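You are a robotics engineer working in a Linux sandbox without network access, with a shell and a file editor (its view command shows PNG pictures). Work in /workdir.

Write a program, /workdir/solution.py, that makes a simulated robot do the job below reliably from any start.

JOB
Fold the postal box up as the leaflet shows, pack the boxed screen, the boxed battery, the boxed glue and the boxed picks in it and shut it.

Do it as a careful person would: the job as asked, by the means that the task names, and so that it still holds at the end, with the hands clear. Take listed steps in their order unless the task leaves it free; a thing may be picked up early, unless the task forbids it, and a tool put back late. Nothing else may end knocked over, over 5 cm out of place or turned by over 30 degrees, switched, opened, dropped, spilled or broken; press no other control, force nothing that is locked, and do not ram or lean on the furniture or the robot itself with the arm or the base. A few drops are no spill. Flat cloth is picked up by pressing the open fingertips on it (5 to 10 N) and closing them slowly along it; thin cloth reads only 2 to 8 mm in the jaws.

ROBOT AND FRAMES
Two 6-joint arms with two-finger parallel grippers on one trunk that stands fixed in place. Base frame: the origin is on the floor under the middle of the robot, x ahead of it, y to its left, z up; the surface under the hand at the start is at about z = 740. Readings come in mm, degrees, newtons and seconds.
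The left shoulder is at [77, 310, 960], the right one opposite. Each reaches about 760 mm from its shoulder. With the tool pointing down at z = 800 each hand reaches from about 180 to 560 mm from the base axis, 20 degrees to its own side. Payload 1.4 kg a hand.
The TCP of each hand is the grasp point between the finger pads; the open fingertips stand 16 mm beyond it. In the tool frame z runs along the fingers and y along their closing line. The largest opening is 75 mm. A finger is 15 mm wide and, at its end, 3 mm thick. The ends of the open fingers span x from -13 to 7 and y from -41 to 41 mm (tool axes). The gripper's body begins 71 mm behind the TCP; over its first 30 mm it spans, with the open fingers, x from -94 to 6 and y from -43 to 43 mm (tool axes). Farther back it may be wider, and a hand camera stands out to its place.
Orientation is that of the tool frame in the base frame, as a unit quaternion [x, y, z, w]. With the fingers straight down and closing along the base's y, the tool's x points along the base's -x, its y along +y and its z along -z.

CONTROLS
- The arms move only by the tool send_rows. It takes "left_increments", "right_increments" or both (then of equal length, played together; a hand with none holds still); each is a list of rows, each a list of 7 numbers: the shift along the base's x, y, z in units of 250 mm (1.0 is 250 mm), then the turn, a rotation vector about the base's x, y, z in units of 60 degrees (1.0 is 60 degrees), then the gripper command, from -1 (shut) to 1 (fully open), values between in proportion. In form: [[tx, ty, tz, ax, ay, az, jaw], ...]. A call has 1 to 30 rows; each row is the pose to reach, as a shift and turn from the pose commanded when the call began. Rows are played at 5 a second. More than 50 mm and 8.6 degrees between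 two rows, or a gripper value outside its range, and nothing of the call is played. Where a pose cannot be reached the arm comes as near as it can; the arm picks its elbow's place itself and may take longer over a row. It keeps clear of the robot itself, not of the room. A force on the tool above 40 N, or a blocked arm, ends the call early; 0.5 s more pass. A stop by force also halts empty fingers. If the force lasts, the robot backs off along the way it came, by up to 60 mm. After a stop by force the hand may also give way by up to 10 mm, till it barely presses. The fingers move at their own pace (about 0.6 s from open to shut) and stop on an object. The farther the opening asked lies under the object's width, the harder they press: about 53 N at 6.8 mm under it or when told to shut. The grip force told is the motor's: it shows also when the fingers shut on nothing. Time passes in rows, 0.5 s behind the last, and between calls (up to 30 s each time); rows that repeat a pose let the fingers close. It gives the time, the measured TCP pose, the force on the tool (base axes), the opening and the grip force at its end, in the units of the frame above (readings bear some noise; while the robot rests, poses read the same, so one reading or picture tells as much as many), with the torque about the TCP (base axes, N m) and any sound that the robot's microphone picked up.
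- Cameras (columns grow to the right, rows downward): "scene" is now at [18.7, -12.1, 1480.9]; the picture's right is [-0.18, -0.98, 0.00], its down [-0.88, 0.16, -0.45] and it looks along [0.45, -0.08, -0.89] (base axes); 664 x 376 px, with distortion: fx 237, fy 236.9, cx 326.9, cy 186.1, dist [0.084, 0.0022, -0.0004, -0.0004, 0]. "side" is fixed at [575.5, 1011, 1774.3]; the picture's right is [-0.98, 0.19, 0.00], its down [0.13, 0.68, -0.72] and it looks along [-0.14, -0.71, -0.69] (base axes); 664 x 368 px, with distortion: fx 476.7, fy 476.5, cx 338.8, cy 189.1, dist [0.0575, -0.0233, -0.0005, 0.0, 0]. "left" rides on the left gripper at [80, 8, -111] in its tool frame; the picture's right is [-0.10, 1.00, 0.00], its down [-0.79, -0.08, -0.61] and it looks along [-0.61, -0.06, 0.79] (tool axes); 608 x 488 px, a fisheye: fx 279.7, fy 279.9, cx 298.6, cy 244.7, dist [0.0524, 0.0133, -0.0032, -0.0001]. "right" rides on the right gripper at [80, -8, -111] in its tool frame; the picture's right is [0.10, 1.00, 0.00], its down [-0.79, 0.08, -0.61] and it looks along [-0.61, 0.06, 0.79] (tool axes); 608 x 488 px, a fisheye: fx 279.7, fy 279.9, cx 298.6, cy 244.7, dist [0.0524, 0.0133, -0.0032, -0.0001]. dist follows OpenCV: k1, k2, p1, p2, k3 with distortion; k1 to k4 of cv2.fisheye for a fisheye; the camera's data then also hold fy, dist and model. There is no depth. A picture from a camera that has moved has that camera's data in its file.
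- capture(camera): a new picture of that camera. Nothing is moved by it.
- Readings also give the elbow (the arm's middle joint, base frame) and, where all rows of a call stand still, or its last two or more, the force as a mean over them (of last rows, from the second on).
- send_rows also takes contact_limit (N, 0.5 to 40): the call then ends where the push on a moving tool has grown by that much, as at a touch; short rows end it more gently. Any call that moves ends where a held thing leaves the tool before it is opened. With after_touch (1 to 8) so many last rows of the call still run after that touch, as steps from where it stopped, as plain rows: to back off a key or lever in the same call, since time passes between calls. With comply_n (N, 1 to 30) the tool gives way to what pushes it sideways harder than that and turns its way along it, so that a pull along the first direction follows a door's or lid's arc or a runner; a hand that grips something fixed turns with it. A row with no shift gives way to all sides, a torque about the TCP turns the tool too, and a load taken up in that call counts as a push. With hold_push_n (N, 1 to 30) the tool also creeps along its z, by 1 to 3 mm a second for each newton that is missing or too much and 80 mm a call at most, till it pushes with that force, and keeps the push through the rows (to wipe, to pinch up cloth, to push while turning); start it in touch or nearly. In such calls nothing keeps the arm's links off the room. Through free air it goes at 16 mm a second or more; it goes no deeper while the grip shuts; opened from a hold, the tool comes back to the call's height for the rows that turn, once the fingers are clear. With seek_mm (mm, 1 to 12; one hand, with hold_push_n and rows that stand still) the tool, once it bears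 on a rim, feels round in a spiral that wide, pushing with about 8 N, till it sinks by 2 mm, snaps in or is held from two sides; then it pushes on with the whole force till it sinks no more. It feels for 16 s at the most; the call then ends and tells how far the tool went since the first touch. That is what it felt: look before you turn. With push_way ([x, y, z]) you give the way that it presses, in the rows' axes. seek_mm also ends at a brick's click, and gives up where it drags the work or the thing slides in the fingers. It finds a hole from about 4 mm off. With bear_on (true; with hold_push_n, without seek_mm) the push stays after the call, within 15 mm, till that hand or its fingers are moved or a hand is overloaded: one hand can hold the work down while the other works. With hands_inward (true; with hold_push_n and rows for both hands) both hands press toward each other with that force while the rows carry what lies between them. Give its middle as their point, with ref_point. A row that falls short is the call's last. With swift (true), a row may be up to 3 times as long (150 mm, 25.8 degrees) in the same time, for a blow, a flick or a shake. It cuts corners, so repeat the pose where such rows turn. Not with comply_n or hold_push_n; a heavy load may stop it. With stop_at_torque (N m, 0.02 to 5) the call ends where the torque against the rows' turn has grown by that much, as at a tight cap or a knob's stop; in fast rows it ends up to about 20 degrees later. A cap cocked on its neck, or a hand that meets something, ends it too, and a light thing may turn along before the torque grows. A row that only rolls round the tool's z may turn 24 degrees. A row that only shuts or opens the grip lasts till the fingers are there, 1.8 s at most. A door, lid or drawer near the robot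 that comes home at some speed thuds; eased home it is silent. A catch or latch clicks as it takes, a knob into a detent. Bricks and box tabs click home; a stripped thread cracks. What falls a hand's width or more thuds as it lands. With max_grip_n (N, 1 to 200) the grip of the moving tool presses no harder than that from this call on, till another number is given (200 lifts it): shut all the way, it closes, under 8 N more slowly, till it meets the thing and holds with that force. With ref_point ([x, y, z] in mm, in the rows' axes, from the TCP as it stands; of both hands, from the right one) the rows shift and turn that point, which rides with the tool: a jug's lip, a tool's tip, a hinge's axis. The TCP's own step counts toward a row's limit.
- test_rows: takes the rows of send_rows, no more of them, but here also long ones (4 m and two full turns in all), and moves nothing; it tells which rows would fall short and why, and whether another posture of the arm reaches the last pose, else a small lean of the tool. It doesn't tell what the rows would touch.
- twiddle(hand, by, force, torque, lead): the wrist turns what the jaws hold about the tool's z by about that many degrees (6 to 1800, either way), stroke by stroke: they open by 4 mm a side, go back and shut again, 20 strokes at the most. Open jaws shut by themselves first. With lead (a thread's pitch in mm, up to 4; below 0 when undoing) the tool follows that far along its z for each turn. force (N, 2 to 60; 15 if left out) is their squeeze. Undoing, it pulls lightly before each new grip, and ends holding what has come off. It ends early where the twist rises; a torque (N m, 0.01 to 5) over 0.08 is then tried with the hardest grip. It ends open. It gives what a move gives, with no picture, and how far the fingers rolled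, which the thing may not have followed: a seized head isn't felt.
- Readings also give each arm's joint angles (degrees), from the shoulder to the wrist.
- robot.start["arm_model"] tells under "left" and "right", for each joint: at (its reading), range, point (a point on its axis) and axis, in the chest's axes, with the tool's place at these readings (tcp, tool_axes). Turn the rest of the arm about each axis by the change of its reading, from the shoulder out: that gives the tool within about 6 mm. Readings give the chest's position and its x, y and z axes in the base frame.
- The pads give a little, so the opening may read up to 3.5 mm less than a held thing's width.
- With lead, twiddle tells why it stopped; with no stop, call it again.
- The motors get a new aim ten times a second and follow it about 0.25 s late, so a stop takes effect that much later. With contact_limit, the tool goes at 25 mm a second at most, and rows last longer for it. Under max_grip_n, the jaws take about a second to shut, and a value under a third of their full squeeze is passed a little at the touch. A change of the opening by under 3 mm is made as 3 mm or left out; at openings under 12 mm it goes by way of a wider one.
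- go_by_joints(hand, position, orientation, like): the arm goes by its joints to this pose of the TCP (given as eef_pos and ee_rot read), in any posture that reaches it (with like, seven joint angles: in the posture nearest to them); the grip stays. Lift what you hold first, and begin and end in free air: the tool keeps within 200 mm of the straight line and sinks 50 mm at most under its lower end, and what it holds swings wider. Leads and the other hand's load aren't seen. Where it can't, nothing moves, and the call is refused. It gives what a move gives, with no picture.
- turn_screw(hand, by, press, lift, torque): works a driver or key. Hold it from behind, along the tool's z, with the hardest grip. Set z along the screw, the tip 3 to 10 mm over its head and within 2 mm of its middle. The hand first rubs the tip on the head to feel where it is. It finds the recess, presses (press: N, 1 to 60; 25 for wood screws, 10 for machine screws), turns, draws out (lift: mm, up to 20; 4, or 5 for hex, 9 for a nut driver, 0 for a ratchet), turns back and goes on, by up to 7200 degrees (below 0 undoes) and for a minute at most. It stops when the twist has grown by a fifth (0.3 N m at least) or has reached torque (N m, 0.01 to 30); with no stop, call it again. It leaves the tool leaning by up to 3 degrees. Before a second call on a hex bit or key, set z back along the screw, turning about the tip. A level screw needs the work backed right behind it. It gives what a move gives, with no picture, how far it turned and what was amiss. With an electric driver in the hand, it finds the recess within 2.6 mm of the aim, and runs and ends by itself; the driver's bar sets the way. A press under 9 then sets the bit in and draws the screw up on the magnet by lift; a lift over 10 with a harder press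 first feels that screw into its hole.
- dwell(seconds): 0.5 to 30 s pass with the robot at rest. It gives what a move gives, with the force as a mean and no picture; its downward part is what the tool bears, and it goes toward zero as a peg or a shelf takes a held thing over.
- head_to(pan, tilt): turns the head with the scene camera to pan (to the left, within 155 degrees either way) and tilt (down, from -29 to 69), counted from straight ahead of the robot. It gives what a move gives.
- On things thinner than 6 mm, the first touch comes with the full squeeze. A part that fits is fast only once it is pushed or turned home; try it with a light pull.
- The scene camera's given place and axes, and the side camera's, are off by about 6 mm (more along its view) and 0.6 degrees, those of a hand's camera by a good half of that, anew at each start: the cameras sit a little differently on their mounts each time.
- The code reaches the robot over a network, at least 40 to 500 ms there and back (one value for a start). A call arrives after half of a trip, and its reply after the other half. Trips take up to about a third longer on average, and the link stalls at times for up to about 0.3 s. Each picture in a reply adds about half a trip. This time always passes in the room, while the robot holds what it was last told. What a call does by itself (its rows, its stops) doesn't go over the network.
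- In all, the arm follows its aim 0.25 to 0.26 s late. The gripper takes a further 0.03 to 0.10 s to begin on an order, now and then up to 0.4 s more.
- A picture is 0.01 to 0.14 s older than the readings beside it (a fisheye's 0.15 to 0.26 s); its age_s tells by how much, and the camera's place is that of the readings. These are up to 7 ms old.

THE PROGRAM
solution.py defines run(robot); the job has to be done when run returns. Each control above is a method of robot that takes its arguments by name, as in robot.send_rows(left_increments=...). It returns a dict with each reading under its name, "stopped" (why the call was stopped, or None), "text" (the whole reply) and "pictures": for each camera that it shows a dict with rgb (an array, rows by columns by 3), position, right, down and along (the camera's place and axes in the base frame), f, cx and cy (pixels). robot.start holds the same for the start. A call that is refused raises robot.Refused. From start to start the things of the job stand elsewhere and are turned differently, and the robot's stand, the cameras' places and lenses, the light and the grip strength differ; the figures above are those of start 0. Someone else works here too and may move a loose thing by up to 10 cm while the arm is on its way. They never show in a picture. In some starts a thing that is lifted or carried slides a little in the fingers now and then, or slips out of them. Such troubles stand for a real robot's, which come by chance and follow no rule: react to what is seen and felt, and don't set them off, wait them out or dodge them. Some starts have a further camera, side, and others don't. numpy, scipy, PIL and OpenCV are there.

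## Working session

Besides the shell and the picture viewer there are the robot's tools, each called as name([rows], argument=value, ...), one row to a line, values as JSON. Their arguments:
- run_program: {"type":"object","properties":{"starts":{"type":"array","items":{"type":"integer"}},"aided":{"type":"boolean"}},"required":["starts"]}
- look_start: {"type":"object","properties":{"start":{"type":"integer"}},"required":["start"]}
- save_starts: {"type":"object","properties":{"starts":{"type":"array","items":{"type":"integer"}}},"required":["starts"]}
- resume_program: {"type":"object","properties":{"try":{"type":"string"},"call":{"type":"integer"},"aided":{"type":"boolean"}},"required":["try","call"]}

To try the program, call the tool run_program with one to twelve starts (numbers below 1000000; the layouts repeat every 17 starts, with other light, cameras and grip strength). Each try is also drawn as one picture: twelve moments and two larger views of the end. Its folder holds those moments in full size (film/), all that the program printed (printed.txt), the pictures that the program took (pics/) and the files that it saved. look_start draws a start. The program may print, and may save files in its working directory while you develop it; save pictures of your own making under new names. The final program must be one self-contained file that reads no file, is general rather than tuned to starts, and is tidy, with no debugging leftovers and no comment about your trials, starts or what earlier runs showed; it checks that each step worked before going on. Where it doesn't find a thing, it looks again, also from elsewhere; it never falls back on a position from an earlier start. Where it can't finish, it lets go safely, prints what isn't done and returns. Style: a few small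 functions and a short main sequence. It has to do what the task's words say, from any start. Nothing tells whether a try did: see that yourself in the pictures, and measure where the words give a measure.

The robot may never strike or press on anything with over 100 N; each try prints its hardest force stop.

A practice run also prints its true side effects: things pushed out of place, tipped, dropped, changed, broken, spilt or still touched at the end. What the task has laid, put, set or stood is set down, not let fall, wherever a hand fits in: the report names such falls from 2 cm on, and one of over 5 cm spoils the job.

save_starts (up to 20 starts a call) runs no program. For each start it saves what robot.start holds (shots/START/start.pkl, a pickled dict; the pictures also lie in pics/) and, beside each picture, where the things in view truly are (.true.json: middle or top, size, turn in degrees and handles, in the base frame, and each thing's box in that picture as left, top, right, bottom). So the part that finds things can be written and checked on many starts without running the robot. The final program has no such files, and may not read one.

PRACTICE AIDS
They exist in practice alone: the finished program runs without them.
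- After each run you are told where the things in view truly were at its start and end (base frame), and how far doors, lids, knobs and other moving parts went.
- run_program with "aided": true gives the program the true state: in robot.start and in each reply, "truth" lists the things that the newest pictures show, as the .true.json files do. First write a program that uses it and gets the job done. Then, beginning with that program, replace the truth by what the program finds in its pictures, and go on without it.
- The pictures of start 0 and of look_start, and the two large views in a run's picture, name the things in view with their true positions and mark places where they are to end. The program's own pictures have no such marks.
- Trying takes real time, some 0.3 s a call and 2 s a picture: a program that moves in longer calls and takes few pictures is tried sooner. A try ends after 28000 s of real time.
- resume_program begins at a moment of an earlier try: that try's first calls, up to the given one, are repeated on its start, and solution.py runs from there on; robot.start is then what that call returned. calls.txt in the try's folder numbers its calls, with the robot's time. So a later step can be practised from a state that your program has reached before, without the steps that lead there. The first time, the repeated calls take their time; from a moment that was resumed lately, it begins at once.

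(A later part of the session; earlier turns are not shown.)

View /workdir/runs/086_start80/film.png

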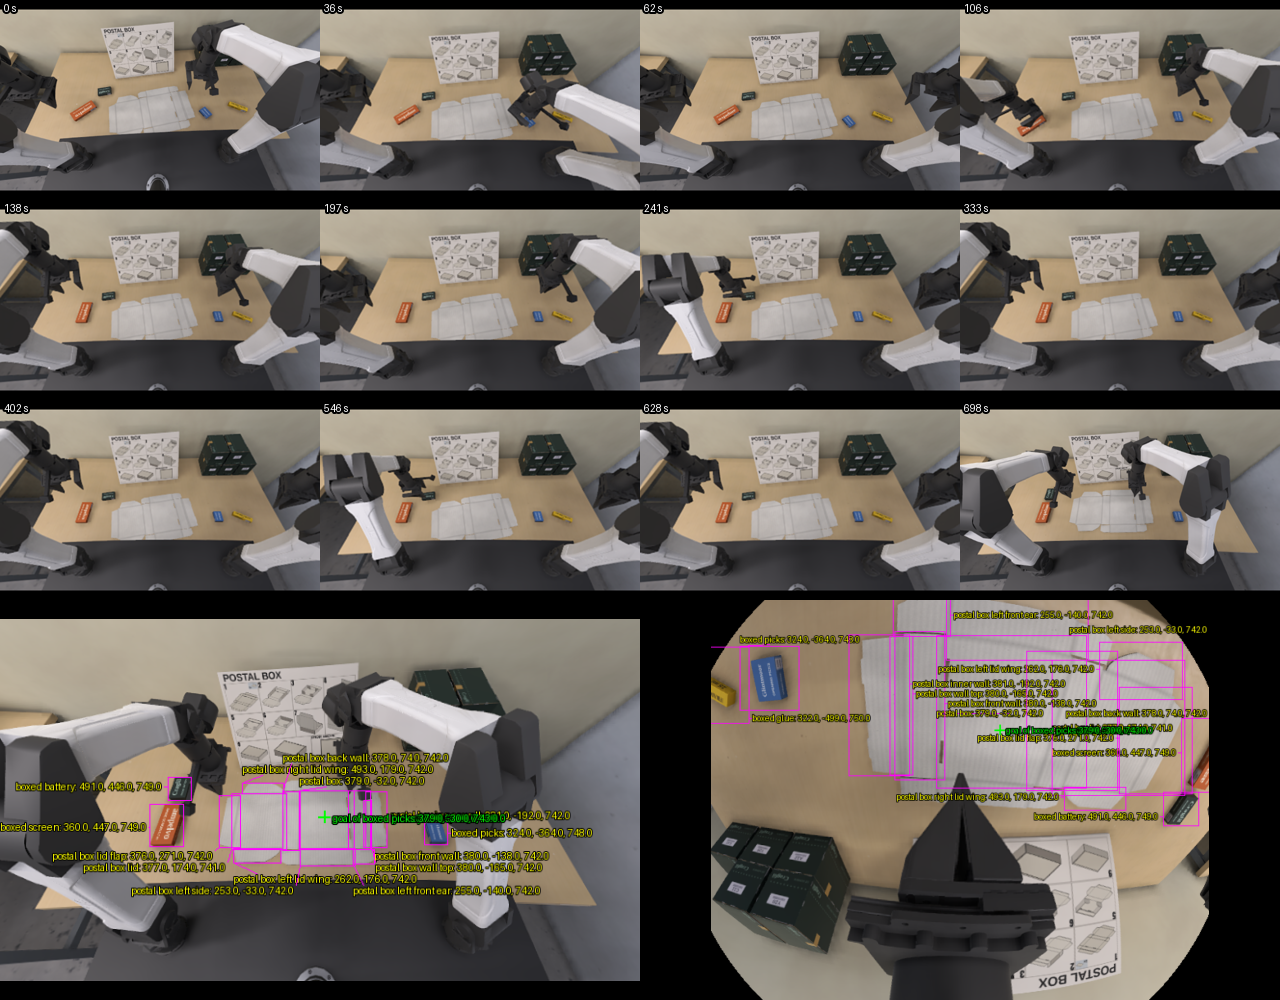

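```bash
cd /workdir/dev && cat p_pack.py
```

```text
# ---------------------------------------------------------------- moving things

# the box's best distance from the robot, and the points of one half of the table to look at
HOME = 388
LOOKOUTS = ((380, 380), (620, 380), (260, 300), (450, 560), (300, 500), (560, 220), (340, 150), (420, 0))


def slide(rig, paths, press, friction=0.55):
    """Draw something flat over the table under the shut fingertips; paths holds each arm's points and its turn."""
    def touching(arm, p, R):
        R = arm.eased(p, R)
        return p - low_corner(R), R

    poses = {arm: [touching(arm, p, R) for p in points] for arm, (points, R) in paths.items()}
    ways = {arm: points[-1] - points[0] for arm, (points, _) in paths.items()}
    longest = np.linalg.norm(list(ways.values()), axis=1).max()
    press = {arm: max(press * np.linalg.norm(way) / longest, 2.5) for arm, way in ways.items()}
    pull = {arm: friction * press[arm] * way / max(np.linalg.norm(way), 5) for arm, way in ways.items()}
    for arm, ((p, R), *_) in poses.items():
        rig.travel(arm, (p + 15 * Z, R, 0), 80, max_grip_n=40, rest=2)
    rig.follow({arm: [way[0], arm.pressing(*way[0], -press[arm] * Z)] for arm, way in poses.items()}, step=8)
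    for first in (1, -1, -1):
        rig.follow({arm: [arm.pressing(*pose, pull[arm] - press[arm] * Z) for pose in way[first:]]
                    for arm, way in poses.items()}, step=12)
        lag = {arm: (way[-1][0] - arm.pose[0]) * [1, 1, 0] for arm, way in poses.items()}
        log(f'[{rig.robot.n}] slide', *[f'{arm.hand} way {(way[-1][0] - way[0][0])[:2]} lag {way[-1][0] - arm.pose[0]} F {arm.force}' for arm, way in poses.items()])
        if np.abs(list(lag.values())).max() < 3:
            break
        pull = {arm: pull[arm] + 0.2 * lag[arm].clip(-10, 10) for arm in poses}
    ends = {arm: (way[-1][0] - lag[arm], way[-1][1]) for arm, way in poses.items()}
    rig.follow({arm: [arm.pressing(p, R, -press[arm] * Z), (p, R), (p + 20 * Z, R)]
                for arm, (p, R) in ends.items()}, step=8)


def patch(item, spot, room=True):
    """The rectangle that an item takes up, with or without room for the fingers."""
    return tuple(spot[:2]), (item.size[0] + 12 * room, item.size[1] + 28 * room), spot[3]


def swept(blanks):
    """The rectangles that the blank passes over on its way through spots, and that the hands need at the last."""
    sizes = [(305, 515)] * (len(blanks) - 2) + [(350, 550), (150, 710)]
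    return [(tuple(placed(70 * Y, b)[:2]), size, b[2]) for b, size in zip([*blanks[1:], blanks[-1]], sizes)]


def overlaps(rectangle, others):
    return any(cv2.rotatedRectangleIntersection(rectangle, other)[0] for other in others)


def clear_of_edge(edge, reach):
    """The box's distance at which a panel toward the robot ends well on the table or well beyond its edge.

    In between, the finger that is to catch the panel's edge would catch the table's.
    """
    inside = edge + reach + 28
    return max(HOME, inside) if inside <= 420 else np.clip(HOME, edge + 120, edge + reach - 18)


def peer(rig, arm, p, distance, height):
    """Bring a hand's camera to look at a point."""
    heading = arm.bearing(p)
    poses = [(p - R @ vec(30, 0, distance), R) for R in (tool(heading, lean, heading) for lean in range(0, 61, 4))]
    rig.travel(arm, (*max(poses, key=lambda pose: min(arm.margin(*pose), 12)), 75), height, rest=3)


def grips(arm, item, spots):
    """Hand poses that hold an item the same way at each of its spots, or None."""
    for lean in (0, 6, 12, 18, 24, -6, -12, -18):
        poses = []
        for s in spots:
            turns = [tool(h, lean, h) for h in (s[3], s[3] + 180)]
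            options = [(s[:3] + (item.size[2] - 11) * Z - low_corner(R) * Z, R) for R in turns]
            poses.append(max(options, key=lambda o: min(arm.margin(*o), arm.margin(o[0] + 55 * Z, o[1]))))
        if all(arm.margin(p + z * Z, R) > 6 for p, R in poses for z in (0, 55)):
            return poses


class Packer:
    """Finds the items, keeps them out of the way and puts them into the box."""

    def __init__(self, folder):
        self.folder, self.rig, self.spots = folder, folder.rig, {}

    def arm_for(self, item):
        return self.rig.left if self.spots[item][1] > 0 else self.rig.right

    def others(self, item):
        return [patch(other, spot) for other, spot in self.spots.items() if other is not item]

    def scan(self, wanted):
        """Look over the table till the wanted items are found, first on the side where they were last seen."""
        wanted, likely = list(wanted), [self.arm_for(item) for item in wanted if item in self.spots]
        for (x, y), arm in sorted(itertools.product(LOOKOUTS, self.rig.arms), key=lambda look: look[1] not in likely):
            if not wanted:
                break
            near = vec(x, y * arm.side, TABLE)
            if y < 300:
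                self.folder.park(self.folder.other(arm))
            peer(self.rig, arm, near, 250, self.folder.headroom)
            view = self.rig.look(arm)
            for item in list(wanted):
                miss, spot = find_item(view, item, near, 300, 1.5)
                report_item(self, 'scan', item, miss, spot)
                if miss < 3:
                    self.spots[item] = spot
                    wanted.remove(item)
        if wanted:
            raise Halt(f'the boxed {wanted[0].name} is not to be found')

    def sight(self, arm, item):
        """Look for an item from where the hand is, else from farther off; return how far it is from where it was."""
        near = self.spots[item]
        miss, spot = find_item(self.rig.look(arm), item, near, 190)
        report_item(self, 'close', item, miss, spot)
        if miss < 2.5:
            self.spots[item] = spot
            return np.linalg.norm((spot - near)[:2]) + abs(wrap(2 * (spot[3] - near[3]))) / 2
        self.scan([item])
        return np.inf

    def draw_near(self, arm, item):
        """Slide an item that lies too far off toward the arm, past the others."""
        peer(self.rig, arm, self.spots[item][:3], 130, 70)
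        if self.sight(arm, item) > 40:
            return
        spot, base = self.spots[item], arm.chain.points[0] * [1, 1, 0] + TABLE * Z
        taken = self.others(item) + [(tuple(self.folder.box.at(70 * Y)[:2]), (260, 540), self.folder.box.turn)]

        def cost(goal):
            path = np.linspace(spot, np.r_[goal, spot[3]], 12)
            return np.linalg.norm(goal - spot[:3]) + 100 * sum(overlaps(patch(item, s), taken) for s in path)

        goals = (base + r * vec(cos(a), arm.side * sin(a), 0) for a in range(-6, 36, 3) for r in (450, 470, 490))
        goal = min(goals, key=cost)
        on_top = item.size[2] * Z - 4 * unit(goal - spot[:3])
        slide(self.rig, {arm: (np.linspace(spot[:3], goal, 6) + on_top, tool(arm.bearing(goal) + 80 * arm.side))}, 7)
        self.spots[item] = np.r_[goal, spot[3]]

    def pick(self, arm, item, goal):
        """Grip an item so that it can be set down at goal; return the hand's poses here and there."""
        opening = min(item.size[1] + (11 if np.linalg.norm((self.spots[item] - goal)[:2]) < 25 else 24), 75)
        for _ in range(8):
            poses = grips(arm, item, [self.spots[item], goal])
            if not poses:
                self.draw_near(arm, item)
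                continue
            self.rig.travel(arm, (poses[0][0] + 45 * Z, poses[0][1], opening), 60, rest=2)
            poses = self.sight(arm, item) < 25 and grips(arm, item, [self.spots[item], goal])
            if not poses:
                continue
            p, R = poses[0]
            self.rig.travel(arm, (p + 22 * Z, R), 0)
            self.rig.follow({arm: [(p, R)]}, step=8, rest=1)
            self.rig.follow({arm: [(p, R, 0)]}, rest=6, max_grip_n=14)
            log(f'[{self.rig.robot.n}] grip {item.name} w {arm.width} err', arm.pose[0] - p, 'lean', angle(np.hypot(*R[:2, 2]), -R[2, 2]).round())
            if -7 < arm.width - item.size[1] < 2.5:
                return poses
            self.let_go(arm, opening)
        raise Halt(f'the boxed {item.name} cannot be gripped')

    def let_go(self, arm, opening):
        p, R = arm.pose
        self.rig.follow({arm: [(p, R, opening)] * 4 + [(p + 25 * Z, R), (p + 55 * Z, R)]}, step=10)

    def put(self, arm, item, p, R):
        self.rig.follow({arm: [(p + 25 * Z, R)]}, step=15, carrying=True)
        self.rig.follow({arm: [(p, R), arm.pressing(p, R, -2 * Z)]}, step=6, rest=1, carrying=True)
        log(f'[{self.rig.robot.n}] put {item.name} w {arm.width} err', arm.pose[0] - p, arm.force)
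        self.let_go(arm, item.size[1] + 5)

    def free_spot(self, arm, item, taken):
        """A place out of the way, and as near the robot as may be, so that it leaves room for the next item."""
        nearest = max(300, self.rig.table_edge + 15)
        for turn, x, y in itertools.product((0, 90), np.arange(nearest, 600, 15), range(300, 525, 15)):
            spot = vec(x + item.size[turn // 90] / 2, y * arm.side, TABLE, turn)
            if not overlaps(patch(item, spot), taken + self.others(item)) and grips(arm, item, [spot]):
                return spot
        raise Halt(f'there is no room for the boxed {item.name}')

    @contextlib.contextmanager
    def carrying(self, arm, item, goal):
        """Pick an item up for the way to goal and look for it afterward; put it back if the way is barred."""
        (p, R), there = self.pick(arm, item, goal)
        try:
            yield there
        except Slipped:
            log('slipped', traceback.format_exc()[-200:])
            self.spots[item] = np.r_[arm.pose[0][:2], TABLE, 0]
            self.let_go(arm, 75)
        except Halt:
            self.rig.travel(arm, (p + 28 * Z, R), self.folder.headroom, carrying=True)
            self.put(arm, item, p, R)
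            raise
        self.sight(arm, item)

    def make_room(self, taken):
        """Set aside the items that lie within the rectangles taken; return whether there were any."""
        self.scan([item for item in ITEMS if item not in self.spots])
        for moves in range(12):
            in_way = [item for item, spot in self.spots.items() if overlaps(patch(item, spot, False), taken)]
            if not in_way:
                return moves > 0
            item = min(in_way, key=lambda item: self.spots[item][0])
            arm = self.arm_for(item)
            goal = self.free_spot(arm, item, taken)
            self.folder.clear(self.folder.other(arm))
            with self.carrying(arm, item, goal) as (p, R):
                self.rig.travel(arm, (p + 28 * Z, R), 38, carrying=True)
                self.put(arm, item, p, R)
                self.spots[item] = goal
        raise Halt('there is no room to fold the postal box')

    def centre(self, distance=HOME):
        """Slide the box square before the robot, where the hands reach all of it; return whether anything was moved."""
        folder, moved, slack, before = self.folder, False, 5, 0
        home = vec(distance, 28 * folder.box.side, 90 * (1 + folder.box.side))
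        for k in range(9):
            spot, ends = folder.box.spot, {folder.front: -45, folder.back: 265}
            off = vec(*(home - spot)[:2], wrap(home[2] - spot[2]))
            moved |= self.make_room(swept(np.linspace(spot, spot + off, 5)))
            shifts = np.array([placed(v * Y, home) - placed(v * Y, spot) for v in ends.values()])
            if (np.abs(shifts[:, :2]) - k // 2 <= ((10 if folder.box.locked else 7, 15), (15, 15))).all():
                return moved
            slack, before = max(slack + 2 * np.sign((shifts * before).sum()), 0), shifts
            gain, paths, moved = 1.05 + slack / np.linalg.norm(shifts, axis=1).max(), {}, True
            for arm, v in ends.items():
                across = np.clip(folder.box.at(v * Y)[0] - 345, -55, 55) * folder.box.side
                points = [placed(vec(across, v, CARD), s) for s in np.linspace(spot, spot + gain * off, 5)]
                paths[arm] = np.array(points), tool(0, 22, -90 * arm.side)
                folder.clear(arm)
            log('centre from', spot, 'off', off, 'shifts', shifts[:, :2].ravel())
            slide(self.rig, paths, 12, 0.35 if folder.box.locked else 0.55)
            folder.box = folder.box.changed(off * [1, 1, 0], Z * off[2])
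            folder.look(folder.front, -60)
        raise Halt('the postal box cannot be slid within reach')

    def place_for(self, item):
        u, v, turn = item.place
        return np.r_[self.folder.box.at((u, v, CARD)), self.folder.box.turn + turn]

    def is_packed(self, item):
        """Whether an item lies at its place, clear of where the lid's wings and flap come down."""
        u, v, _ = self.folder.box.local(corners(item, self.spots[item])).T
        off = np.linalg.norm((self.spots[item] - self.place_for(item))[:2])
        return off < 12 and np.abs(u).max() < 95 and v.min() > -68

    def pack(self, item):
        folder, arm = self.folder, self.arm_for(item)
        folder.clear(folder.other(arm))
        if arm is folder.back:
            folder.park(arm)
        with self.carrying(arm, item, self.place_for(item)) as (p, R):
            height = folder.headroom if arm is folder.back else 75
            self.rig.travel(arm, (p + 75 * Z, arm.eased(p + 75 * Z, R)), height, rest=2, carrying=True)
            planned = self.place_for(item)
            if not folder.see(arm):
                raise Halt('the postal box is not where it was')
            report_item(self, f'held at {arm.pose[0]}', item, 0, planned)
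            goal = self.place_for(item)
            p, R = p + (goal - planned)[:3], rot(Z * wrap(goal[3] - planned[3])) @ R
            self.rig.follow({arm: [(p + 60 * Z, R)]}, step=15, carrying=True)
            self.put(arm, item, p, R)
            self.spots[item] = goal

    def is_shut(self):
        """Whether the lid hides all items and lies level."""
        folder = self.folder
        folder.hover(folder.front, -90)
        view = self.rig.look(folder.front)
        log('hidden?', [round(find_item(view, item, self.spots[item])[0], 1) for item in ITEMS])
        if any(find_item(view, item, self.spots[item])[0] < 3 for item in ITEMS):
            folder.box.angles['flap'] = min(folder.box.angles['flap'], 55)
            folder.lid_slope()
            return False
        folder.look(folder.front, -90, shapes({'back': [88], 'lid': range(50, 99, 2), 'flap': [85]}))
        return folder.see(folder.front, least=0.78 - 0.04 * folder.tries) and folder.box.lid_slope > 176
```

```bash
cd /workdir/dev && W=200 ./lg 086_start80 | head -150
```

```text
086_start80
search 0.88165563 [337.7 -45.3   8. ]
moved [-0.1  0.   0. ]
scatter 17 [0.2 0.5 0.9 0.8 0.9 1.2 0.8 0.6 0.5 0.6 0.4 0.7 1.1 0.7 0.6 0.4 0.5]
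edge 194.0
[38] == 99 slide the box within reach
[40] scan screen miss 0.7 [349.3 431.2 740.  129.1] | [345.0, 428.0, 749.0] -51.0 t0
[40] scan battery miss 1.3 [479.4 330.9 740.  102.1] | [476.0, 326.0, 749.0] -81.0 t0
[42] scan glue miss 0.8 [ 329.9 -494.   740.    62.6] | [322.0, -499.0, 750.0] 61.0 t0
[42] scan picks miss 1.0 [ 301.3 -300.4  740.    31.5] | [293.0, -303.0, 748.0] 31.0 t0
[44] close picks miss 0.5 [ 298.9 -300.   740.    31.6] | [293.0, -303.0, 748.0] 31.0 t0
[47] grip picks w 44.0 err [ 0.3 -1.   0.4] lean 0.0
[50] put picks w 44.0 err [-0.7 -1.2 -0.2] [ 1.3 -0.8  4.8]
[52] close picks miss 0.5 [ 330.7 -361.2  740.   180.5] | [324.0, -364.0, 748.0] 0.0 t0
[55] close screen miss 3.5 [311.  468.2 740.  131.9] | [283.0, 492.0, 749.0] -49.0 t0
[57] scan screen miss 1.1 [288.8 494.7 740.  131.6] | [283.0, 492.0, 749.0] -49.0 t0
[59] close screen miss 0.4 [288.1 495.7 740.  132. ] | [283.0, 492.0, 749.0] -49.0 t0
[62] grip screen w 57.8 err [ 0.  -0.5  1.4] lean 0.0
[65] put screen w 57.8 err [ 0.4 -0.4  0.9] [-0.4 -0.1  3.7]
[67] close screen miss 0.5 [365.2 450.6 740.    0. ] | [360.0, 447.0, 749.0] 0.0 t0
[69] close battery miss 3.1 [484.  324.9 740.   96.8] | [476.0, 326.0, 749.0] -81.0 t0
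[71] scan battery miss 1.5 [479.6 331.1 740.  102.1] | [476.0, 326.0, 749.0] -81.0 t0
[73] close battery miss 2.6 [484.3 324.1 740.   97.2] | [476.0, 326.0, 749.0] -81.0 t0
[75] scan battery miss 1.2 [479.5 331.  740.  102.5] | [476.0, 326.0, 749.0] -81.0 t0
[77] close battery miss 3.0 [483.8 324.6 740.   96.2] | [476.0, 326.0, 749.0] -81.0 t0
[79] scan battery miss 1.2 [479.5 331.1 740.  102.8] | [476.0, 326.0, 749.0] -81.0 t0
[81] close battery miss 3.2 [484.1 324.4 740.   96.7] | [476.0, 326.0, 749.0] -81.0 t0
[83] scan battery miss 1.4 [479.  331.2 740.  102. ] | [476.0, 326.0, 749.0] -81.0 t0
[85] close battery miss 2.8 [485.4 325.3 740.   97.1] | [476.0, 326.0, 749.0] -81.0 t0
[87] scan battery miss 1.2 [479.1 331.  740.  102.2] | [476.0, 326.0, 749.0] -81.0 t0
[89] close battery miss 3.1 [483.5 324.8 740.   96.3] | [476.0, 326.0, 749.0] -81.0 t0
[91] scan battery miss 1.3 [479.6 331.5 740.  103. ] | [476.0, 326.0, 749.0] -81.0 t0
[93] close battery miss 2.8 [486.6 325.6 740.   97.6] | [476.0, 326.0, 749.0] -81.0 t0
[95] scan battery miss 1.2 [477.9 331.  740.  102. ] | [476.0, 326.0, 749.0] -81.0 t0
[97] close battery miss 2.9 [484.3 324.4 740.   95.7] | [476.0, 326.0, 749.0] -81.0 t0
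[99] scan battery miss 1.2 [480.1 330.3 740.  101.7] | [476.0, 326.0, 749.0] -81.0 t0
HALT the boxed battery cannot be gripped ['<lambda>:1662', 'centre:1583', 'make_room:1570', '__enter__:141']
[106] look S [341.3 -42.9] 9.5 q1.01 | 336,-44,741 9 t0 | 
[108] close battery miss 3.1 [484.2 326.6 740.   96.4] | [476.0, 326.0, 749.0] -81.0 t0
[110] scan battery miss 1.3 [479.  331.3 740.  102.4] | [476.0, 326.0, 749.0] -81.0 t0
[112] close battery miss 3.1 [484.4 324.3 740.   96.5] | [476.0, 326.0, 749.0] -81.0 t0
[114] scan battery miss 1.4 [479.  330.9 740.  101.9] | [476.0, 326.0, 749.0] -81.0 t0
[116] close battery miss 3.0 [483.6 324.8 740.   96.5] | [476.0, 326.0, 749.0] -81.0 t0
[118] scan battery miss 1.3 [478.9 330.9 740.  101.8] | [476.0, 326.0, 749.0] -81.0 t0
[120] close battery miss 2.7 [485.7 325.6 740.   98. ] | [476.0, 326.0, 749.0] -81.0 t0
[122] scan battery miss 1.3 [478.8 331.5 740.  102.3] | [476.0, 326.0, 749.0] -81.0 t0
[124] close battery miss 3.2 [483.7 324.9 740.   96. ] | [476.0, 326.0, 749.0] -81.0 t0
[126] scan battery miss 1.4 [478.5 331.6 740.  102. ] | [476.0, 326.0, 749.0] -81.0 t0
[128] close battery miss 3.0 [483.8 324.7 740.   96.6] | [476.0, 326.0, 749.0] -81.0 t0
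[130] scan battery miss 1.4 [479.1 331.1 740.  101.6] | [476.0, 326.0, 749.0] -81.0 t0
[132] close battery miss 2.6 [485.7 325.5 740.   97.7] | [476.0, 326.0, 749.0] -81.0 t0
[134] scan battery miss 1.2 [479.5 331.1 740.  102.2] | [476.0, 326.0, 749.0] -81.0 t0
[136] close battery miss 3.1 [484.1 324.6 740.   96.4] | [476.0, 326.0, 749.0] -81.0 t0
[138] scan battery miss 1.4 [478.5 330.4 740.  102.5] | [476.0, 326.0, 749.0] -81.0 t0
HALT the boxed battery cannot be gripped ['<lambda>:1662', 'centre:1583', 'make_room:1570', '__enter__:141']
[144] look S [341.4 -43. ] 9.5 q1.01 | 336,-44,741 9 t0 | 
[146] close battery miss 2.6 [485.5 326.  740.   97.7] | [476.0, 326.0, 749.0] -81.0 t0
[148] scan battery miss 1.6 [479.7 331.7 740.  101.5] | [476.0, 326.0, 749.0] -81.0 t0
[150] close battery miss 3.3 [484.2 324.5 740.   95.6] | [476.0, 326.0, 749.0] -81.0 t0
[152] scan battery miss 1.3 [478.8 331.3 740.  101.9] | [476.0, 326.0, 749.0] -81.0 t0
[154] close battery miss 2.9 [483.7 324.3 740.   96.3] | [476.0, 326.0, 749.0] -81.0 t0
[156] scan battery miss 1.5 [478.9 330.4 740.  101.9] | [476.0, 326.0, 749.0] -81.0 t0
[158] close battery miss 3.1 [483.9 324.  740.   96.6] | [476.0, 326.0, 749.0] -81.0 t0
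[160] scan battery miss 1.5 [478.7 331.2 740.  102.2] | [476.0, 326.0, 749.0] -81.0 t0
[162] close battery miss 3.1 [483.7 324.5 740.   96.1] | [476.0, 326.0, 749.0] -81.0 t0
[164] scan battery miss 1.2 [478.8 330.9 740.  103.2] | [476.0, 326.0, 749.0] -81.0 t0
[166] close battery miss 3.2 [483.9 324.1 740.   95.6] | [476.0, 326.0, 749.0] -81.0 t0
[168] scan battery miss 1.4 [479.5 331.6 740.  102.1] | [476.0, 326.0, 749.0] -81.0 t0
[170] close battery miss 3.0 [483.6 324.6 740.   96.8] | [476.0, 326.0, 749.0] -81.0 t0
[172] scan battery miss 1.4 [479.  331.2 740.  102.4] | [476.0, 326.0, 749.0] -81.0 t0
[174] close battery miss 3.1 [483.7 324.4 740.   95.9] | [476.0, 326.0, 749.0] -81.0 t0
[176] scan battery miss 1.4 [478.4 331.2 740.  102.9] | [476.0, 326.0, 749.0] -81.0 t0
HALT the boxed battery cannot be gripped ['<lambda>:1662', 'centre:1583', 'make_room:1570', '__enter__:141']
[182] look S [341.4 -43. ] 9.5 q1.01 | 336,-44,741 9 t0 | 
[184] close battery miss 2.8 [486.3 326.5 740.   98.3] | [476.0, 326.0, 749.0] -81.0 t0
[186] scan battery miss 1.2 [479.4 331.3 740.  102.6] | [476.0, 326.0, 749.0] -81.0 t0
[188] close battery miss 2.8 [484.7 325.7 740.   97.6] | [476.0, 326.0, 749.0] -81.0 t0
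[190] scan battery miss 1.4 [479.8 331.2 740.  103. ] | [476.0, 326.0, 749.0] -81.0 t0
[192] close battery miss 2.6 [484.6 323.7 740.   96.3] | [476.0, 326.0, 749.0] -81.0 t0
[194] scan battery miss 1.4 [479.3 330.3 740.  102. ] | [476.0, 326.0, 749.0] -81.0 t0
[196] close battery miss 3.1 [484.1 324.3 740.   96. ] | [476.0, 326.0, 749.0] -81.0 t0
[198] scan battery miss 1.2 [478.8 330.5 740.  102.2] | [476.0, 326.0, 749.0] -81.0 t0
[200] close battery miss 2.9 [484.5 324.4 740.   96.2] | [476.0, 326.0, 749.0] -81.0 t0
[202] scan battery miss 1.3 [479.2 330.9 740.  103.1] | [476.0, 326.0, 749.0] -81.0 t0
[204] close battery miss 3.0 [484.2 324.1 740.   96. ] | [476.0, 326.0, 749.0] -81.0 t0
[206] scan battery miss 1.3 [478.3 331.6 740.  102.1] | [476.0, 326.0, 749.0] -81.0 t0
[208] close battery miss 3.1 [483.5 324.2 740.   96.3] | [476.0, 326.0, 749.0] -81.0 t0
[210] scan battery miss 1.5 [479.2 331.4 740.  102.2] | [476.0, 326.0, 749.0] -81.0 t0
[212] close battery miss 3.0 [483.7 324.  740.   96.4] | [476.0, 326.0, 749.0] -81.0 t0
[214] scan battery miss 1.3 [479.5 330.8 740.  102.8] | [476.0, 326.0, 749.0] -81.0 t0
HALT the boxed battery cannot be gripped ['<lambda>:1662', 'centre:1583', 'make_room:1570', '__enter__:141']
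[220] look S [341.3 -42.9] 9.5 q1.01 | 336,-44,741 9 t0 | 
[222] close battery miss 2.6 [484.7 325.9 740.   97.9] | [476.0, 326.0, 749.0] -81.0 t0
[224] scan battery miss 1.5 [478.8 331.2 740.  102.7] | [476.0, 326.0, 749.0] -81.0 t0
[226] close battery miss 3.0 [485.5 325.4 740.   96.3] | [476.0, 326.0, 749.0] -81.0 t0
[228] scan battery miss 1.5 [479.5 331.1 740.  101.9] | [476.0, 326.0, 749.0] -81.0 t0
[230] close battery miss 3.1 [483.8 324.3 740.   96.3] | [476.0, 326.0, 749.0] -81.0 t0
[232] scan battery miss 1.2 [480.  330.4 740.  101.6] | [476.0, 326.0, 749.0] -81.0 t0
[234] close battery miss 3.1 [484.2 323.5 740.   96.3] | [476.0, 326.0, 749.0] -81.0 t0
[236] scan battery miss 1.3 [479.2 331.1 740.  102.5] | [476.0, 326.0, 749.0] -81.0 t0
[238] close battery miss 3.0 [483.8 324.8 740.   96.4] | [476.0, 326.0, 749.0] -81.0 t0
[240] scan battery miss 1.2 [479.1 331.4 740.  102.3] | [476.0, 326.0, 749.0] -81.0 t0
[242] close battery miss 2.8 [484.  324.4 740.   96.5] | [476.0, 326.0, 749.0] -81.0 t0
[244] scan battery miss 1.4 [479.1 331.1 740.  101.6] | [476.0, 326.0, 749.0] -81.0 t0
[246] close battery miss 3.1 [484.  324.5 740.   96.8] | [476.0, 326.0, 749.0] -81.0 t0
[248] scan battery miss 1.3 [479.2 331.2 740.  102.1] | [476.0, 326.0, 749.0] -81.0 t0
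[250] close battery miss 2.9 [483.7 324.8 740.   96.4] | [476.0, 326.0, 749.0] -81.0 t0
[252] scan battery miss 1.4 [479.3 331.1 740.  102.8] | [476.0, 326.0, 749.0] -81.0 t0
HALT the boxed battery cannot be gripped ['<lambda>:1662', 'centre:1583', 'make_room:1570', '__enter__:141']
[258] look S [341.3 -43. ] 9.5 q1.01 | 336,-44,741 9 t0 | 
[260] close battery miss 2.9 [484.  324.4 740.   96.8] | [476.0, 326.0, 749.0] -81.0 t0
[262] scan battery miss 1.4 [479.3 330.6 740.  102.1] | [476.0, 326.0, 749.0] -81.0 t0
[264] close battery miss 2.8 [483.7 324.4 740.   96.5] | [476.0, 326.0, 749.0] -81.0 t0
[266] scan battery miss 1.4 [478.8 330.9 740.  101.9] | [476.0, 326.0, 749.0] -81.0 t0
[268] close battery miss 3.0 [483.7 324.4 740.   96.2] | [476.0, 326.0, 749.0] -81.0 t0
[270] scan battery miss 1.4 [479.2 331.8 740.  101.5] | [476.0, 326.0, 749.0] -81.0 t0
[272] close battery miss 3.0 [483.8 323.8 740.   96.3] | [476.0, 326.0, 749.0] -81.0 t0
[274] scan battery miss 1.2 [480.1 330.4 740.  102.1] | [476.0, 326.0, 749.0] -81.0 t0
[276] close battery miss 3.1 [484.3 324.8 740.   96.1] | [476.0, 326.0, 749.0] -81.0 t0
[278] scan battery miss 1.5 [477.8 331.2 740.   99. ] | [476.0, 326.0, 749.0] -81.0 t0
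[280] close battery miss 2.5 [483.8 324.8 740.   96.4] | [476.0, 326.0, 749.0] -81.0 t0
[282] scan battery miss 1.4 [478.8 331.2 740.  101.7] | [476.0, 326.0, 749.0] -81.0 t0
[284] close battery miss 2.8 [484.3 324.7 740.   95.7] | [476.0, 326.0, 749.0] -81.0 t0
[286] scan battery miss 1.3 [478.2 330.7 740.  101.6] | [476.0, 326.0, 749.0] -81.0 t0
[288] close battery miss 3.1 [483.5 324.5 740.   96.4] | [476.0, 326.0, 749.0] -81.0 t0
[290] scan battery miss 1.2 [479.4 331.2 740.  102.6] | [476.0, 326.0, 749.0] -81.0 t0
HALT the boxed battery cannot be gripped ['<lambda>:1662', 'centre:1583', 'make_room:1570', '__enter__:141']
[296] look S [341.4 -43. ] 9.5 q1.01 | 336,-44,741 9 t0 | 
[298] close battery miss 2.6 [483.9 324.4 740.   96.6] | [476.0, 326.0, 749.0] -81.0 t0
[300] scan battery miss 1.5 [478.8 331.3 740.  101.6] | [476.0, 326.0, 749.0] -81.0 t0
[302] close battery miss 3.0 [483.7 324.6 740.   96.2] | [476.0, 326.0, 749.0] -81.0 t0
[304] scan battery miss 1.6 [479.4 330.7 740.   99.5] | [476.0, 326.0, 749.0] -81.0 t0
[306] close battery miss 2.8 [483.6 324.7 740.   96.3] | [476.0, 326.0, 749.0] -81.0 t0
[308] scan battery miss 1.3 [477.8 330.6 740.  102.4] | [476.0, 326.0, 749.0] -81.0 t0
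[310] close battery miss 3.2 [484.  324.6 740.   96.8] | [476.0, 326.0, 749.0] -81.0 t0
[312] scan battery miss 1.2 [478.8 330.9 740.  102.4] | [476.0, 326.0, 749.0] -81.0 t0
[314] close battery miss 3.3 [484.1 324.2 740.   95.5] | [476.0, 326.0, 749.0] -81.0 t0
[316] scan battery miss 1.3 [478.9 331.4 740.  101.9] | [476.0, 326.0, 749.0] -81.0 t0
[318] close battery miss 3.1 [484. 325. 740.  96.] | [476.0, 326.0, 749.0] -81.0 t0
[320] scan battery miss 1.3 [479.6 331.  740.  102.2] | [476.0, 326.0, 749.0] -81.0 t0
[322] close battery miss 3.0 [484.2 324.4 740.   96.8] | [476.0, 326.0, 749.0] -81.0 t0
[324] scan battery miss 1.3 [478.9 331.4 740.  101.9] | [476.0, 326.0, 749.0] -81.0 t0
[326] close battery miss 2.4 [485.2 325.1 740.   97.6] | [476.0, 326.0, 749.0] -81.0 t0
[329] grip battery w 51.7 err [-0.9 -1.4  1.1] lean 0.0
[332] put battery w 51.7 err [ 1.  -1.3  0.4] [-2.5 -0.4  3.2]
[334] close battery miss 0.4 [497.4 449.6 740.  181.4] | [491.0, 446.0, 749.0] 1.0 t0
centre from [341.4 -43.    9.5] off [46.6 15.  -9.5] shifts [39.2 14.4 90.2 18.6]
[339] slide right way [43.2 16.6] lag [-2.4  2.4  1. ] F [-3.9 -2.   5.5] left way [100.3  11.5] lag [-3.4 -4.9  1.4] F [-7.   0.7 12.6]
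[340] slide right way [43.2 16.6] lag [-1.9  1.6  0.8] F [-1.8 -2.7  8.6] left way [100.3  11.5] lag [-3.  -2.7  1.4] F [-3.3  2.3 16.1]
[344] look r [385.9 -30.4] 0.5 q0.96 | 379,-32,742 1 t0 | 
```

```bash
cd /workdir/dev && W=260 ./lg 086_start91 | tail -60; cat p_item.py
```

```text
[402] look l [382.7 -28.5] 1.2 q0.68 | 392,-30,741 0 t0 | 
[402] held at [401.7  11.6 825.9] screen miss 0.0 [402.2  11.9 743.    1.2] | [409.0, 9.0, 830.0] 0.0 t0
[405] put screen w 57.7 err [-1.1  0.4 -0.1] [-0.1  0.3 -0.5]
[407] close screen miss 0.4 [401.8  10.5 743.    1. ] | [406.0, 7.0, 752.0] 0.0 t0
[407] == 13 pack the boxed battery
[410] close battery miss 0.6 [565.8 426.8 740.  116.3] | [573.0, 420.0, 749.0] -64.0 t0
[413] grip battery w 51.5 err [0.  0.1 1.4] lean 12.0
[415] look l [384. -28.] 1.2 q0.99 | 392,-30,741 0 t0 | 
[415] held at [428.7 -55.3 827.8] battery miss 0.0 [429.3 -54.6 743.    1.2] | [434.0, -59.0, 831.0] 0.0 t0
[418] put battery w 51.5 err [-2.9  1.3 -1.1] [-0.5  0.1 -0.3]
[420] close battery miss 0.5 [430.1 -53.4 743.    1.4] | [434.0, -58.0, 752.0] 0.0 t0
[420] == 14 pack the boxed glue
[423] close glue miss 0.5 [ 322.2 -361.2  740.    22.9] | [325.0, -366.0, 750.0] 22.0 t0
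[426] grip glue w 23.1 err [-0.   0.1  0. ] lean 0.0
[428] look r [384.1 -28. ] 1.4 q0.89 | 392,-30,741 0 t0 | NBE 79/86
[428] held at [317.5 -30.5 827.9] glue miss 0.0 [316.  -32.5 743.   91.2] | [324.0, -33.0, 828.0] -90.0 t0
[431] put glue w 23.1 err [-0.5 -0.   0.5] [-1.  -2.   5.7]
[433] close glue miss 1.4 [317.3 -32.8 743.   89.3] | [322.0, -35.0, 753.0] -90.0 t0
[433] == 15 pack the boxed picks
[435] close picks miss 0.5 [ 578.7 -303.2  740.    36.8] | [583.0, -312.0, 748.0] 36.0 t0
[438] grip picks w 43.9 err [ 0.4 -0.8 -0.2] lean 18.0
[440] look r [384.1 -25. ] 1.4 q0.71 | 392,-30,741 0 t0 | 
[440] held at [361.2 -59.1 826.3] picks miss 0.0 [359.4 -58.7 743.   91.4] | [367.0, -61.0, 826.0] -89.0 t0
[443] put picks w 43.9 err [-0.3 -0.5  0.7] [-1.4 -0.6  5.5]
[445] close picks miss 1.1 [358.  -48.9 743.   92.8] | [366.0, -58.0, 751.0] -89.0 t0
[445] == 16 shut the lid
hidden? [np.float64(0.6), np.float64(1.0), np.float64(0.9), np.float64(0.4)]
[449] look r [385.2 -26.4] 0.9 q0.87 | 392,-30,741 0 t0 | back 36 lid 6/4
  . [453] wall up: tip [-21.7  83.   42. ] F [ 0.9  6.5 -0.4] w 0.0
  . [455] lid over: tip [-21.7  59.5  59.1] F [0.4 0.9 3. ] w 74.6
[457] ajar [385.2 -25.4 740. ] 55.5 43 392,-30,741 0 t0 {'lid': 54.7, 'flap': 45.7, 'near wing': 88.1, 'far wing': 88.5}
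  . [459] tucked: tip [-20.  -75.6  33.7] F [-0.8 -3.8 -1.2] w 33.0
hidden? [np.float64(10.1), inf, inf, inf]
[467] look r [384.8 -25. ] 0.6 q0.59 | 391,-49,741 0 t0 | back 89 lid 81/80 flap 85/89
[468] look r [384.5 -24.9] 0.6 q0.56 | 391,-49,741 0 t0 | 
   [470] stopped: stopped in row 6 (right hand): the force
hidden? [np.float64(10.3), inf, inf, inf]
[477] look r [384.9 -25.3] 0.4 q0.57 | 391,-49,741 0 t0 | back 88 lid 81/80 flap 85/89
[478] look r [384.9 -25.2] 0.6 q0.55 | 391,-49,741 0 t0 | 
   [480] stopped: stopped in row 6 (right hand): the force
hidden? [np.float64(10.1), inf, inf, inf]
[487] look r [384.2 -24.2] 0.8 q0.54 | 391,-49,741 0 t0 | back 89 lid 81/80 flap 85/89
[488] look r [384.1 -24.2] 0.7 q0.54 | 391,-49,741 0 t0 | 
   [490] stopped: stopped in row 6 (right hand): the force
hidden? [np.float64(10.2), inf, inf, inf]
[497] look r [384.4 -24.6] 0.6 q0.56 | 391,-49,741 0 t0 | back 88 lid 81/80 flap 85/89
[498] look r [384.5 -24.5] 0.8 q0.54 | 391,-49,741 0 t0 | 
   [500] stopped: stopped in row 6 (right hand): the force
hidden? [np.float64(10.2), inf, inf, inf]
[507] look r [384.9 -25.4] 1.2 q0.53 | 391,-49,741 0 t0 | back 89 lid 81/80 flap 85/89
[508] look r [384.8 -25.4] 1.1 q0.54 | 391,-49,741 0 t0 | 
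   [510] stopped: stopped in row 6 (right hand): the force
hidden? [np.float64(10.1), inf, inf, inf]
[517] look r [384.4 -24. ] 0.7 q0.55 | 391,-49,741 0 t0 | back 88 lid 81/80 flap 85/89
[518] look r [384.5 -24. ] 0.8 q0.55 | 391,-49,741 0 t0 | 
  File "solution.py", line 1877, in main
    perform(job, *step)
  File "solution.py", line 1688, in perform
    raise Halt(trouble)
<run_path>.Halt: it does not come out right


# ---------------------------------------------------------------- seeing the four small boxes

# length, width and height; colour against the card's; place in the postal box as u, v and turn
Item = collections.namedtuple('Item', 'name size tint place')
ITEMS = (Item('screen', (132, 59, 18), (0.5, -0.38), (18, 38, 0)),
         Item('battery', (82, 52, 18), (-0.17, -0.04), (46, -27, 0)),
         Item('glue', (100, 24, 20), (0.17, -1.0), (-68, -3, 90)),
         Item('picks', (62, 45, 17), (-0.33, 0.4), (-25.5, -30, 90)))
OTHER_TINTS = ((0, 0.03), (0.11, -0.22), (0.2, -0.42))


def corners(item, spot):
    """An item's corners when it lies at spot, which holds its foot's x, y and z and its turn."""
    signs = np.array([(a, b, c) for c in (0, 1) for a in (-0.5, 0.5) for b in (-0.5, 0.5)])
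    return signs * item.size @ rot(Z * spot[3]).T + spot[:3]


def tints(view):
    logs = np.log(cv2.GaussianBlur(view.rgb.astype(np.float32), (0, 0), 1.0) + 1)
    return logs[..., ::2] - logs[..., 1:2]


def card_tint(views, spot):
    """The colour in which one camera shows the flat blank."""
    on = placed(grid(np.arange(-80, 80, 8), np.arange(-60, 260, 8), CARD), spot)
    seen = [v.sample(tints(v), on)[(v.sample(v.blue, on) > 60) & (v.sample(v.rgb, on).max(2) < 245)] for v in views]
    return np.median(np.concatenate(seen), 0)


def item_mask(view, item):
    tint = tints(view) - view.arm.white
    known = np.array([item.tint, *OTHER_TINTS, *(other.tint for other in ITEMS if other is not item)], np.float32)
    mask = np.linalg.norm(tint[:, :, None] - known, axis=3).argmin(2) == 0
    green = view.rgb[..., 1]
    mask &= (green > 12) & (green < np.percentile(green, 85) * (0.55 if item.name == 'battery' else 9))
    mask = cv2.morphologyEx(mask.astype(np.float32), cv2.MORPH_OPEN, np.ones((2, 2)))
    return cv2.morphologyEx(mask, cv2.MORPH_CLOSE, np.ones((5, 5)))


def find_item(view, item, near, half=130, res=0.7):
    """The best match for an item that rests at near's height: how many mm its outline is off, and its spot."""
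    x, y = (c + np.arange(-half, half, res) for c in near[:2])
    top, eye = near[2] + item.size[2], view.place
    mask = view.sample(item_mask(view, item), grid(x, y, top)) > 0.5
    ways = np.stack([cos(np.arange(0, 360, 10)), sin(np.arange(0, 360, 10))])
    best = (np.inf, None)
    for contour in cv2.findContours(mask.astype(np.uint8), cv2.RETR_EXTERNAL, cv2.CHAIN_APPROX_SIMPLE)[0]:
        hull = (cv2.convexHull(contour)[:, 0, ::-1] * res + [x[0], y[0]]).astype(np.float32)
        if not 0.5 < cv2.contourArea(hull) / item.size[0] / item.size[1] < 2.5:
            continue

        def misses(s):
            c = corners(item, vec(s[0], s[1], near[2], s[2])) - eye
            c[:4, 2] += s[4]
            outline = (eye + c * (top - eye[2]) / c[:, 2:])[:, :2]
            return np.r_[(outline @ ways).max(0) + s[3] - (hull @ ways).max(0), s[3], s[4] / 15]

        middle, sides, turn = cv2.minAreaRect(hull)
        first = [*middle, turn + 90 * (sides[0] < sides[1]), 0, 5]
        fit = least_squares(misses, first, loss='soft_l1', bounds=([-np.inf] * 4 + [0], [np.inf] * 4 + [item.size[2]]))
        miss = np.sqrt(np.mean(fit.fun ** 2))
        if miss < best[0]:
            best = miss, vec(*fit.x[:2], near[2], fit.x[2])
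    return best
```

```bash
cd /workdir/dev && cat vw.py; ls ../runs/086_start91 ../runs/086_start91/pics | tail -40; sed -n 445,480p ../runs/086_start91/calls.txt | cut -c1-200; python3 vw.py 086_start80 2 1 - 69 71 55 57
```

```text
#!/usr/bin/env python3
"""vw.py run cols scale [crop x0,y0,x1,y1|-] n1 n2 ... : pictures by call number (ranges a-b)"""
import sys, pickle, cv2, numpy as np, os, glob
run = sys.argv[1]
if run == '.': run = os.path.basename(max(glob.glob('/workdir/runs/*'), key=os.path.getmtime))
cols, sc, crop = int(sys.argv[2]), float(sys.argv[3]), sys.argv[4]
V = pickle.load(open(f'/workdir/runs/{run}/views.pkl', 'rb')); ims = []
for a in sys.argv[5:]:
    only = None
    if a[0] in 'slr': only, a = a[0], a[1:]
    lo, hi = (list(map(int, a.split('-'))) * 2)[:2]
    for e in V:
        if lo <= e['n'] <= hi and (not only or (e['hand'] or 's')[0] == only):
            im = cv2.imdecode(np.frombuffer(e['png'], np.uint8), 1)[:, :, ::-1]
            if crop != '-': x0, y0, x1, y1 = map(int, crop.split(',')); im = im[y0:y1, x0:x1]
            s = sc
            if crop == '-' and not e['hand']: im = im[40:290, 180:490]; s = sc * 1.95
            im = cv2.resize(np.ascontiguousarray(im), None, fx=s, fy=s, interpolation=cv2.INTER_CUBIC if s > 1 else cv2.INTER_AREA)
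            cv2.putText(im, f"{e['n']} {e['hand'] or ''}", (4, 16), 0, 0.55, (0, 0, 255), 2); ims.append(im)
H = max(i.shape[0] for i in ims); W = max(i.shape[1] for i in ims)
m = np.zeros((H*((len(ims)+cols-1)//cols), W*cols, 3), np.uint8)
for k, i in enumerate(ims): m[(k//cols)*H:(k//cols)*H+i.shape[0], (k%cols)*W:(k%cols)*W+i.shape[1]] = i
cv2.imwrite('/tmp/a.png', m); print(len(ims), m.shape)
506_right.json
506_right.png
514_right.json
514_right.png
523_right.json
523_right.png
525_right.json
525_right.png
526_right.json
526_right.png
533_right.json
533_right.png
535_right.json
535_right.png
536_right.json
536_right.png
543_right.json
543_right.png
545_right.json
545_right.png
546_right.json
546_right.png
553_right.json
553_right.png
555_right.json
555_right.png
556_right.json
556_right.png
563_right.json
563_right.png
565_right.json
565_right.png
566_right.json
566_right.png
573_right.json
573_right.png
575_right.json
575_right.png
576_right.json
576_right.png
445 1221.7 s capture
446 1226.2 s send_rows
447 1226.2 s capture
448 1228.5 s send_rows
449 1228.6 s capture
450 1234.2 s send_rows
451 1237.0 s send_rows
452 1240.5 s send_rows
453 1246.3 s send_rows
454 1251.0 s send_rows
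455 1255.4 s send_rows
456 1260.0 s send_rows
457 1260.1 s capture
458 1263.2 s send_rows
459 1267.3 s send_rows
460 1270.0 s send_rows
461 1272.2 s send_rows
462 1275.0 s send_rows
463 1278.3 s send_rows
464 1281.4 s send_rows
465 1281.5 s capture
466 1283.6 s send_rows
467 1283.7 s capture
468 1284.8 s capture
469 1287.4 s send_rows
470 1289.4 s send_rows
471 1290.2 s send_rows
472 1291.0 s go_by_joints
473 1291.8 s go_by_joints
474 1293.7 s send_rows
475 1293.7 s capture
476 1295.8 s send_rows
477 1295.9 s capture
478 1297.1 s capture
479 1299.7 s send_rows
480 1301.6 s send_rows
4 (976, 1216, 3)
```

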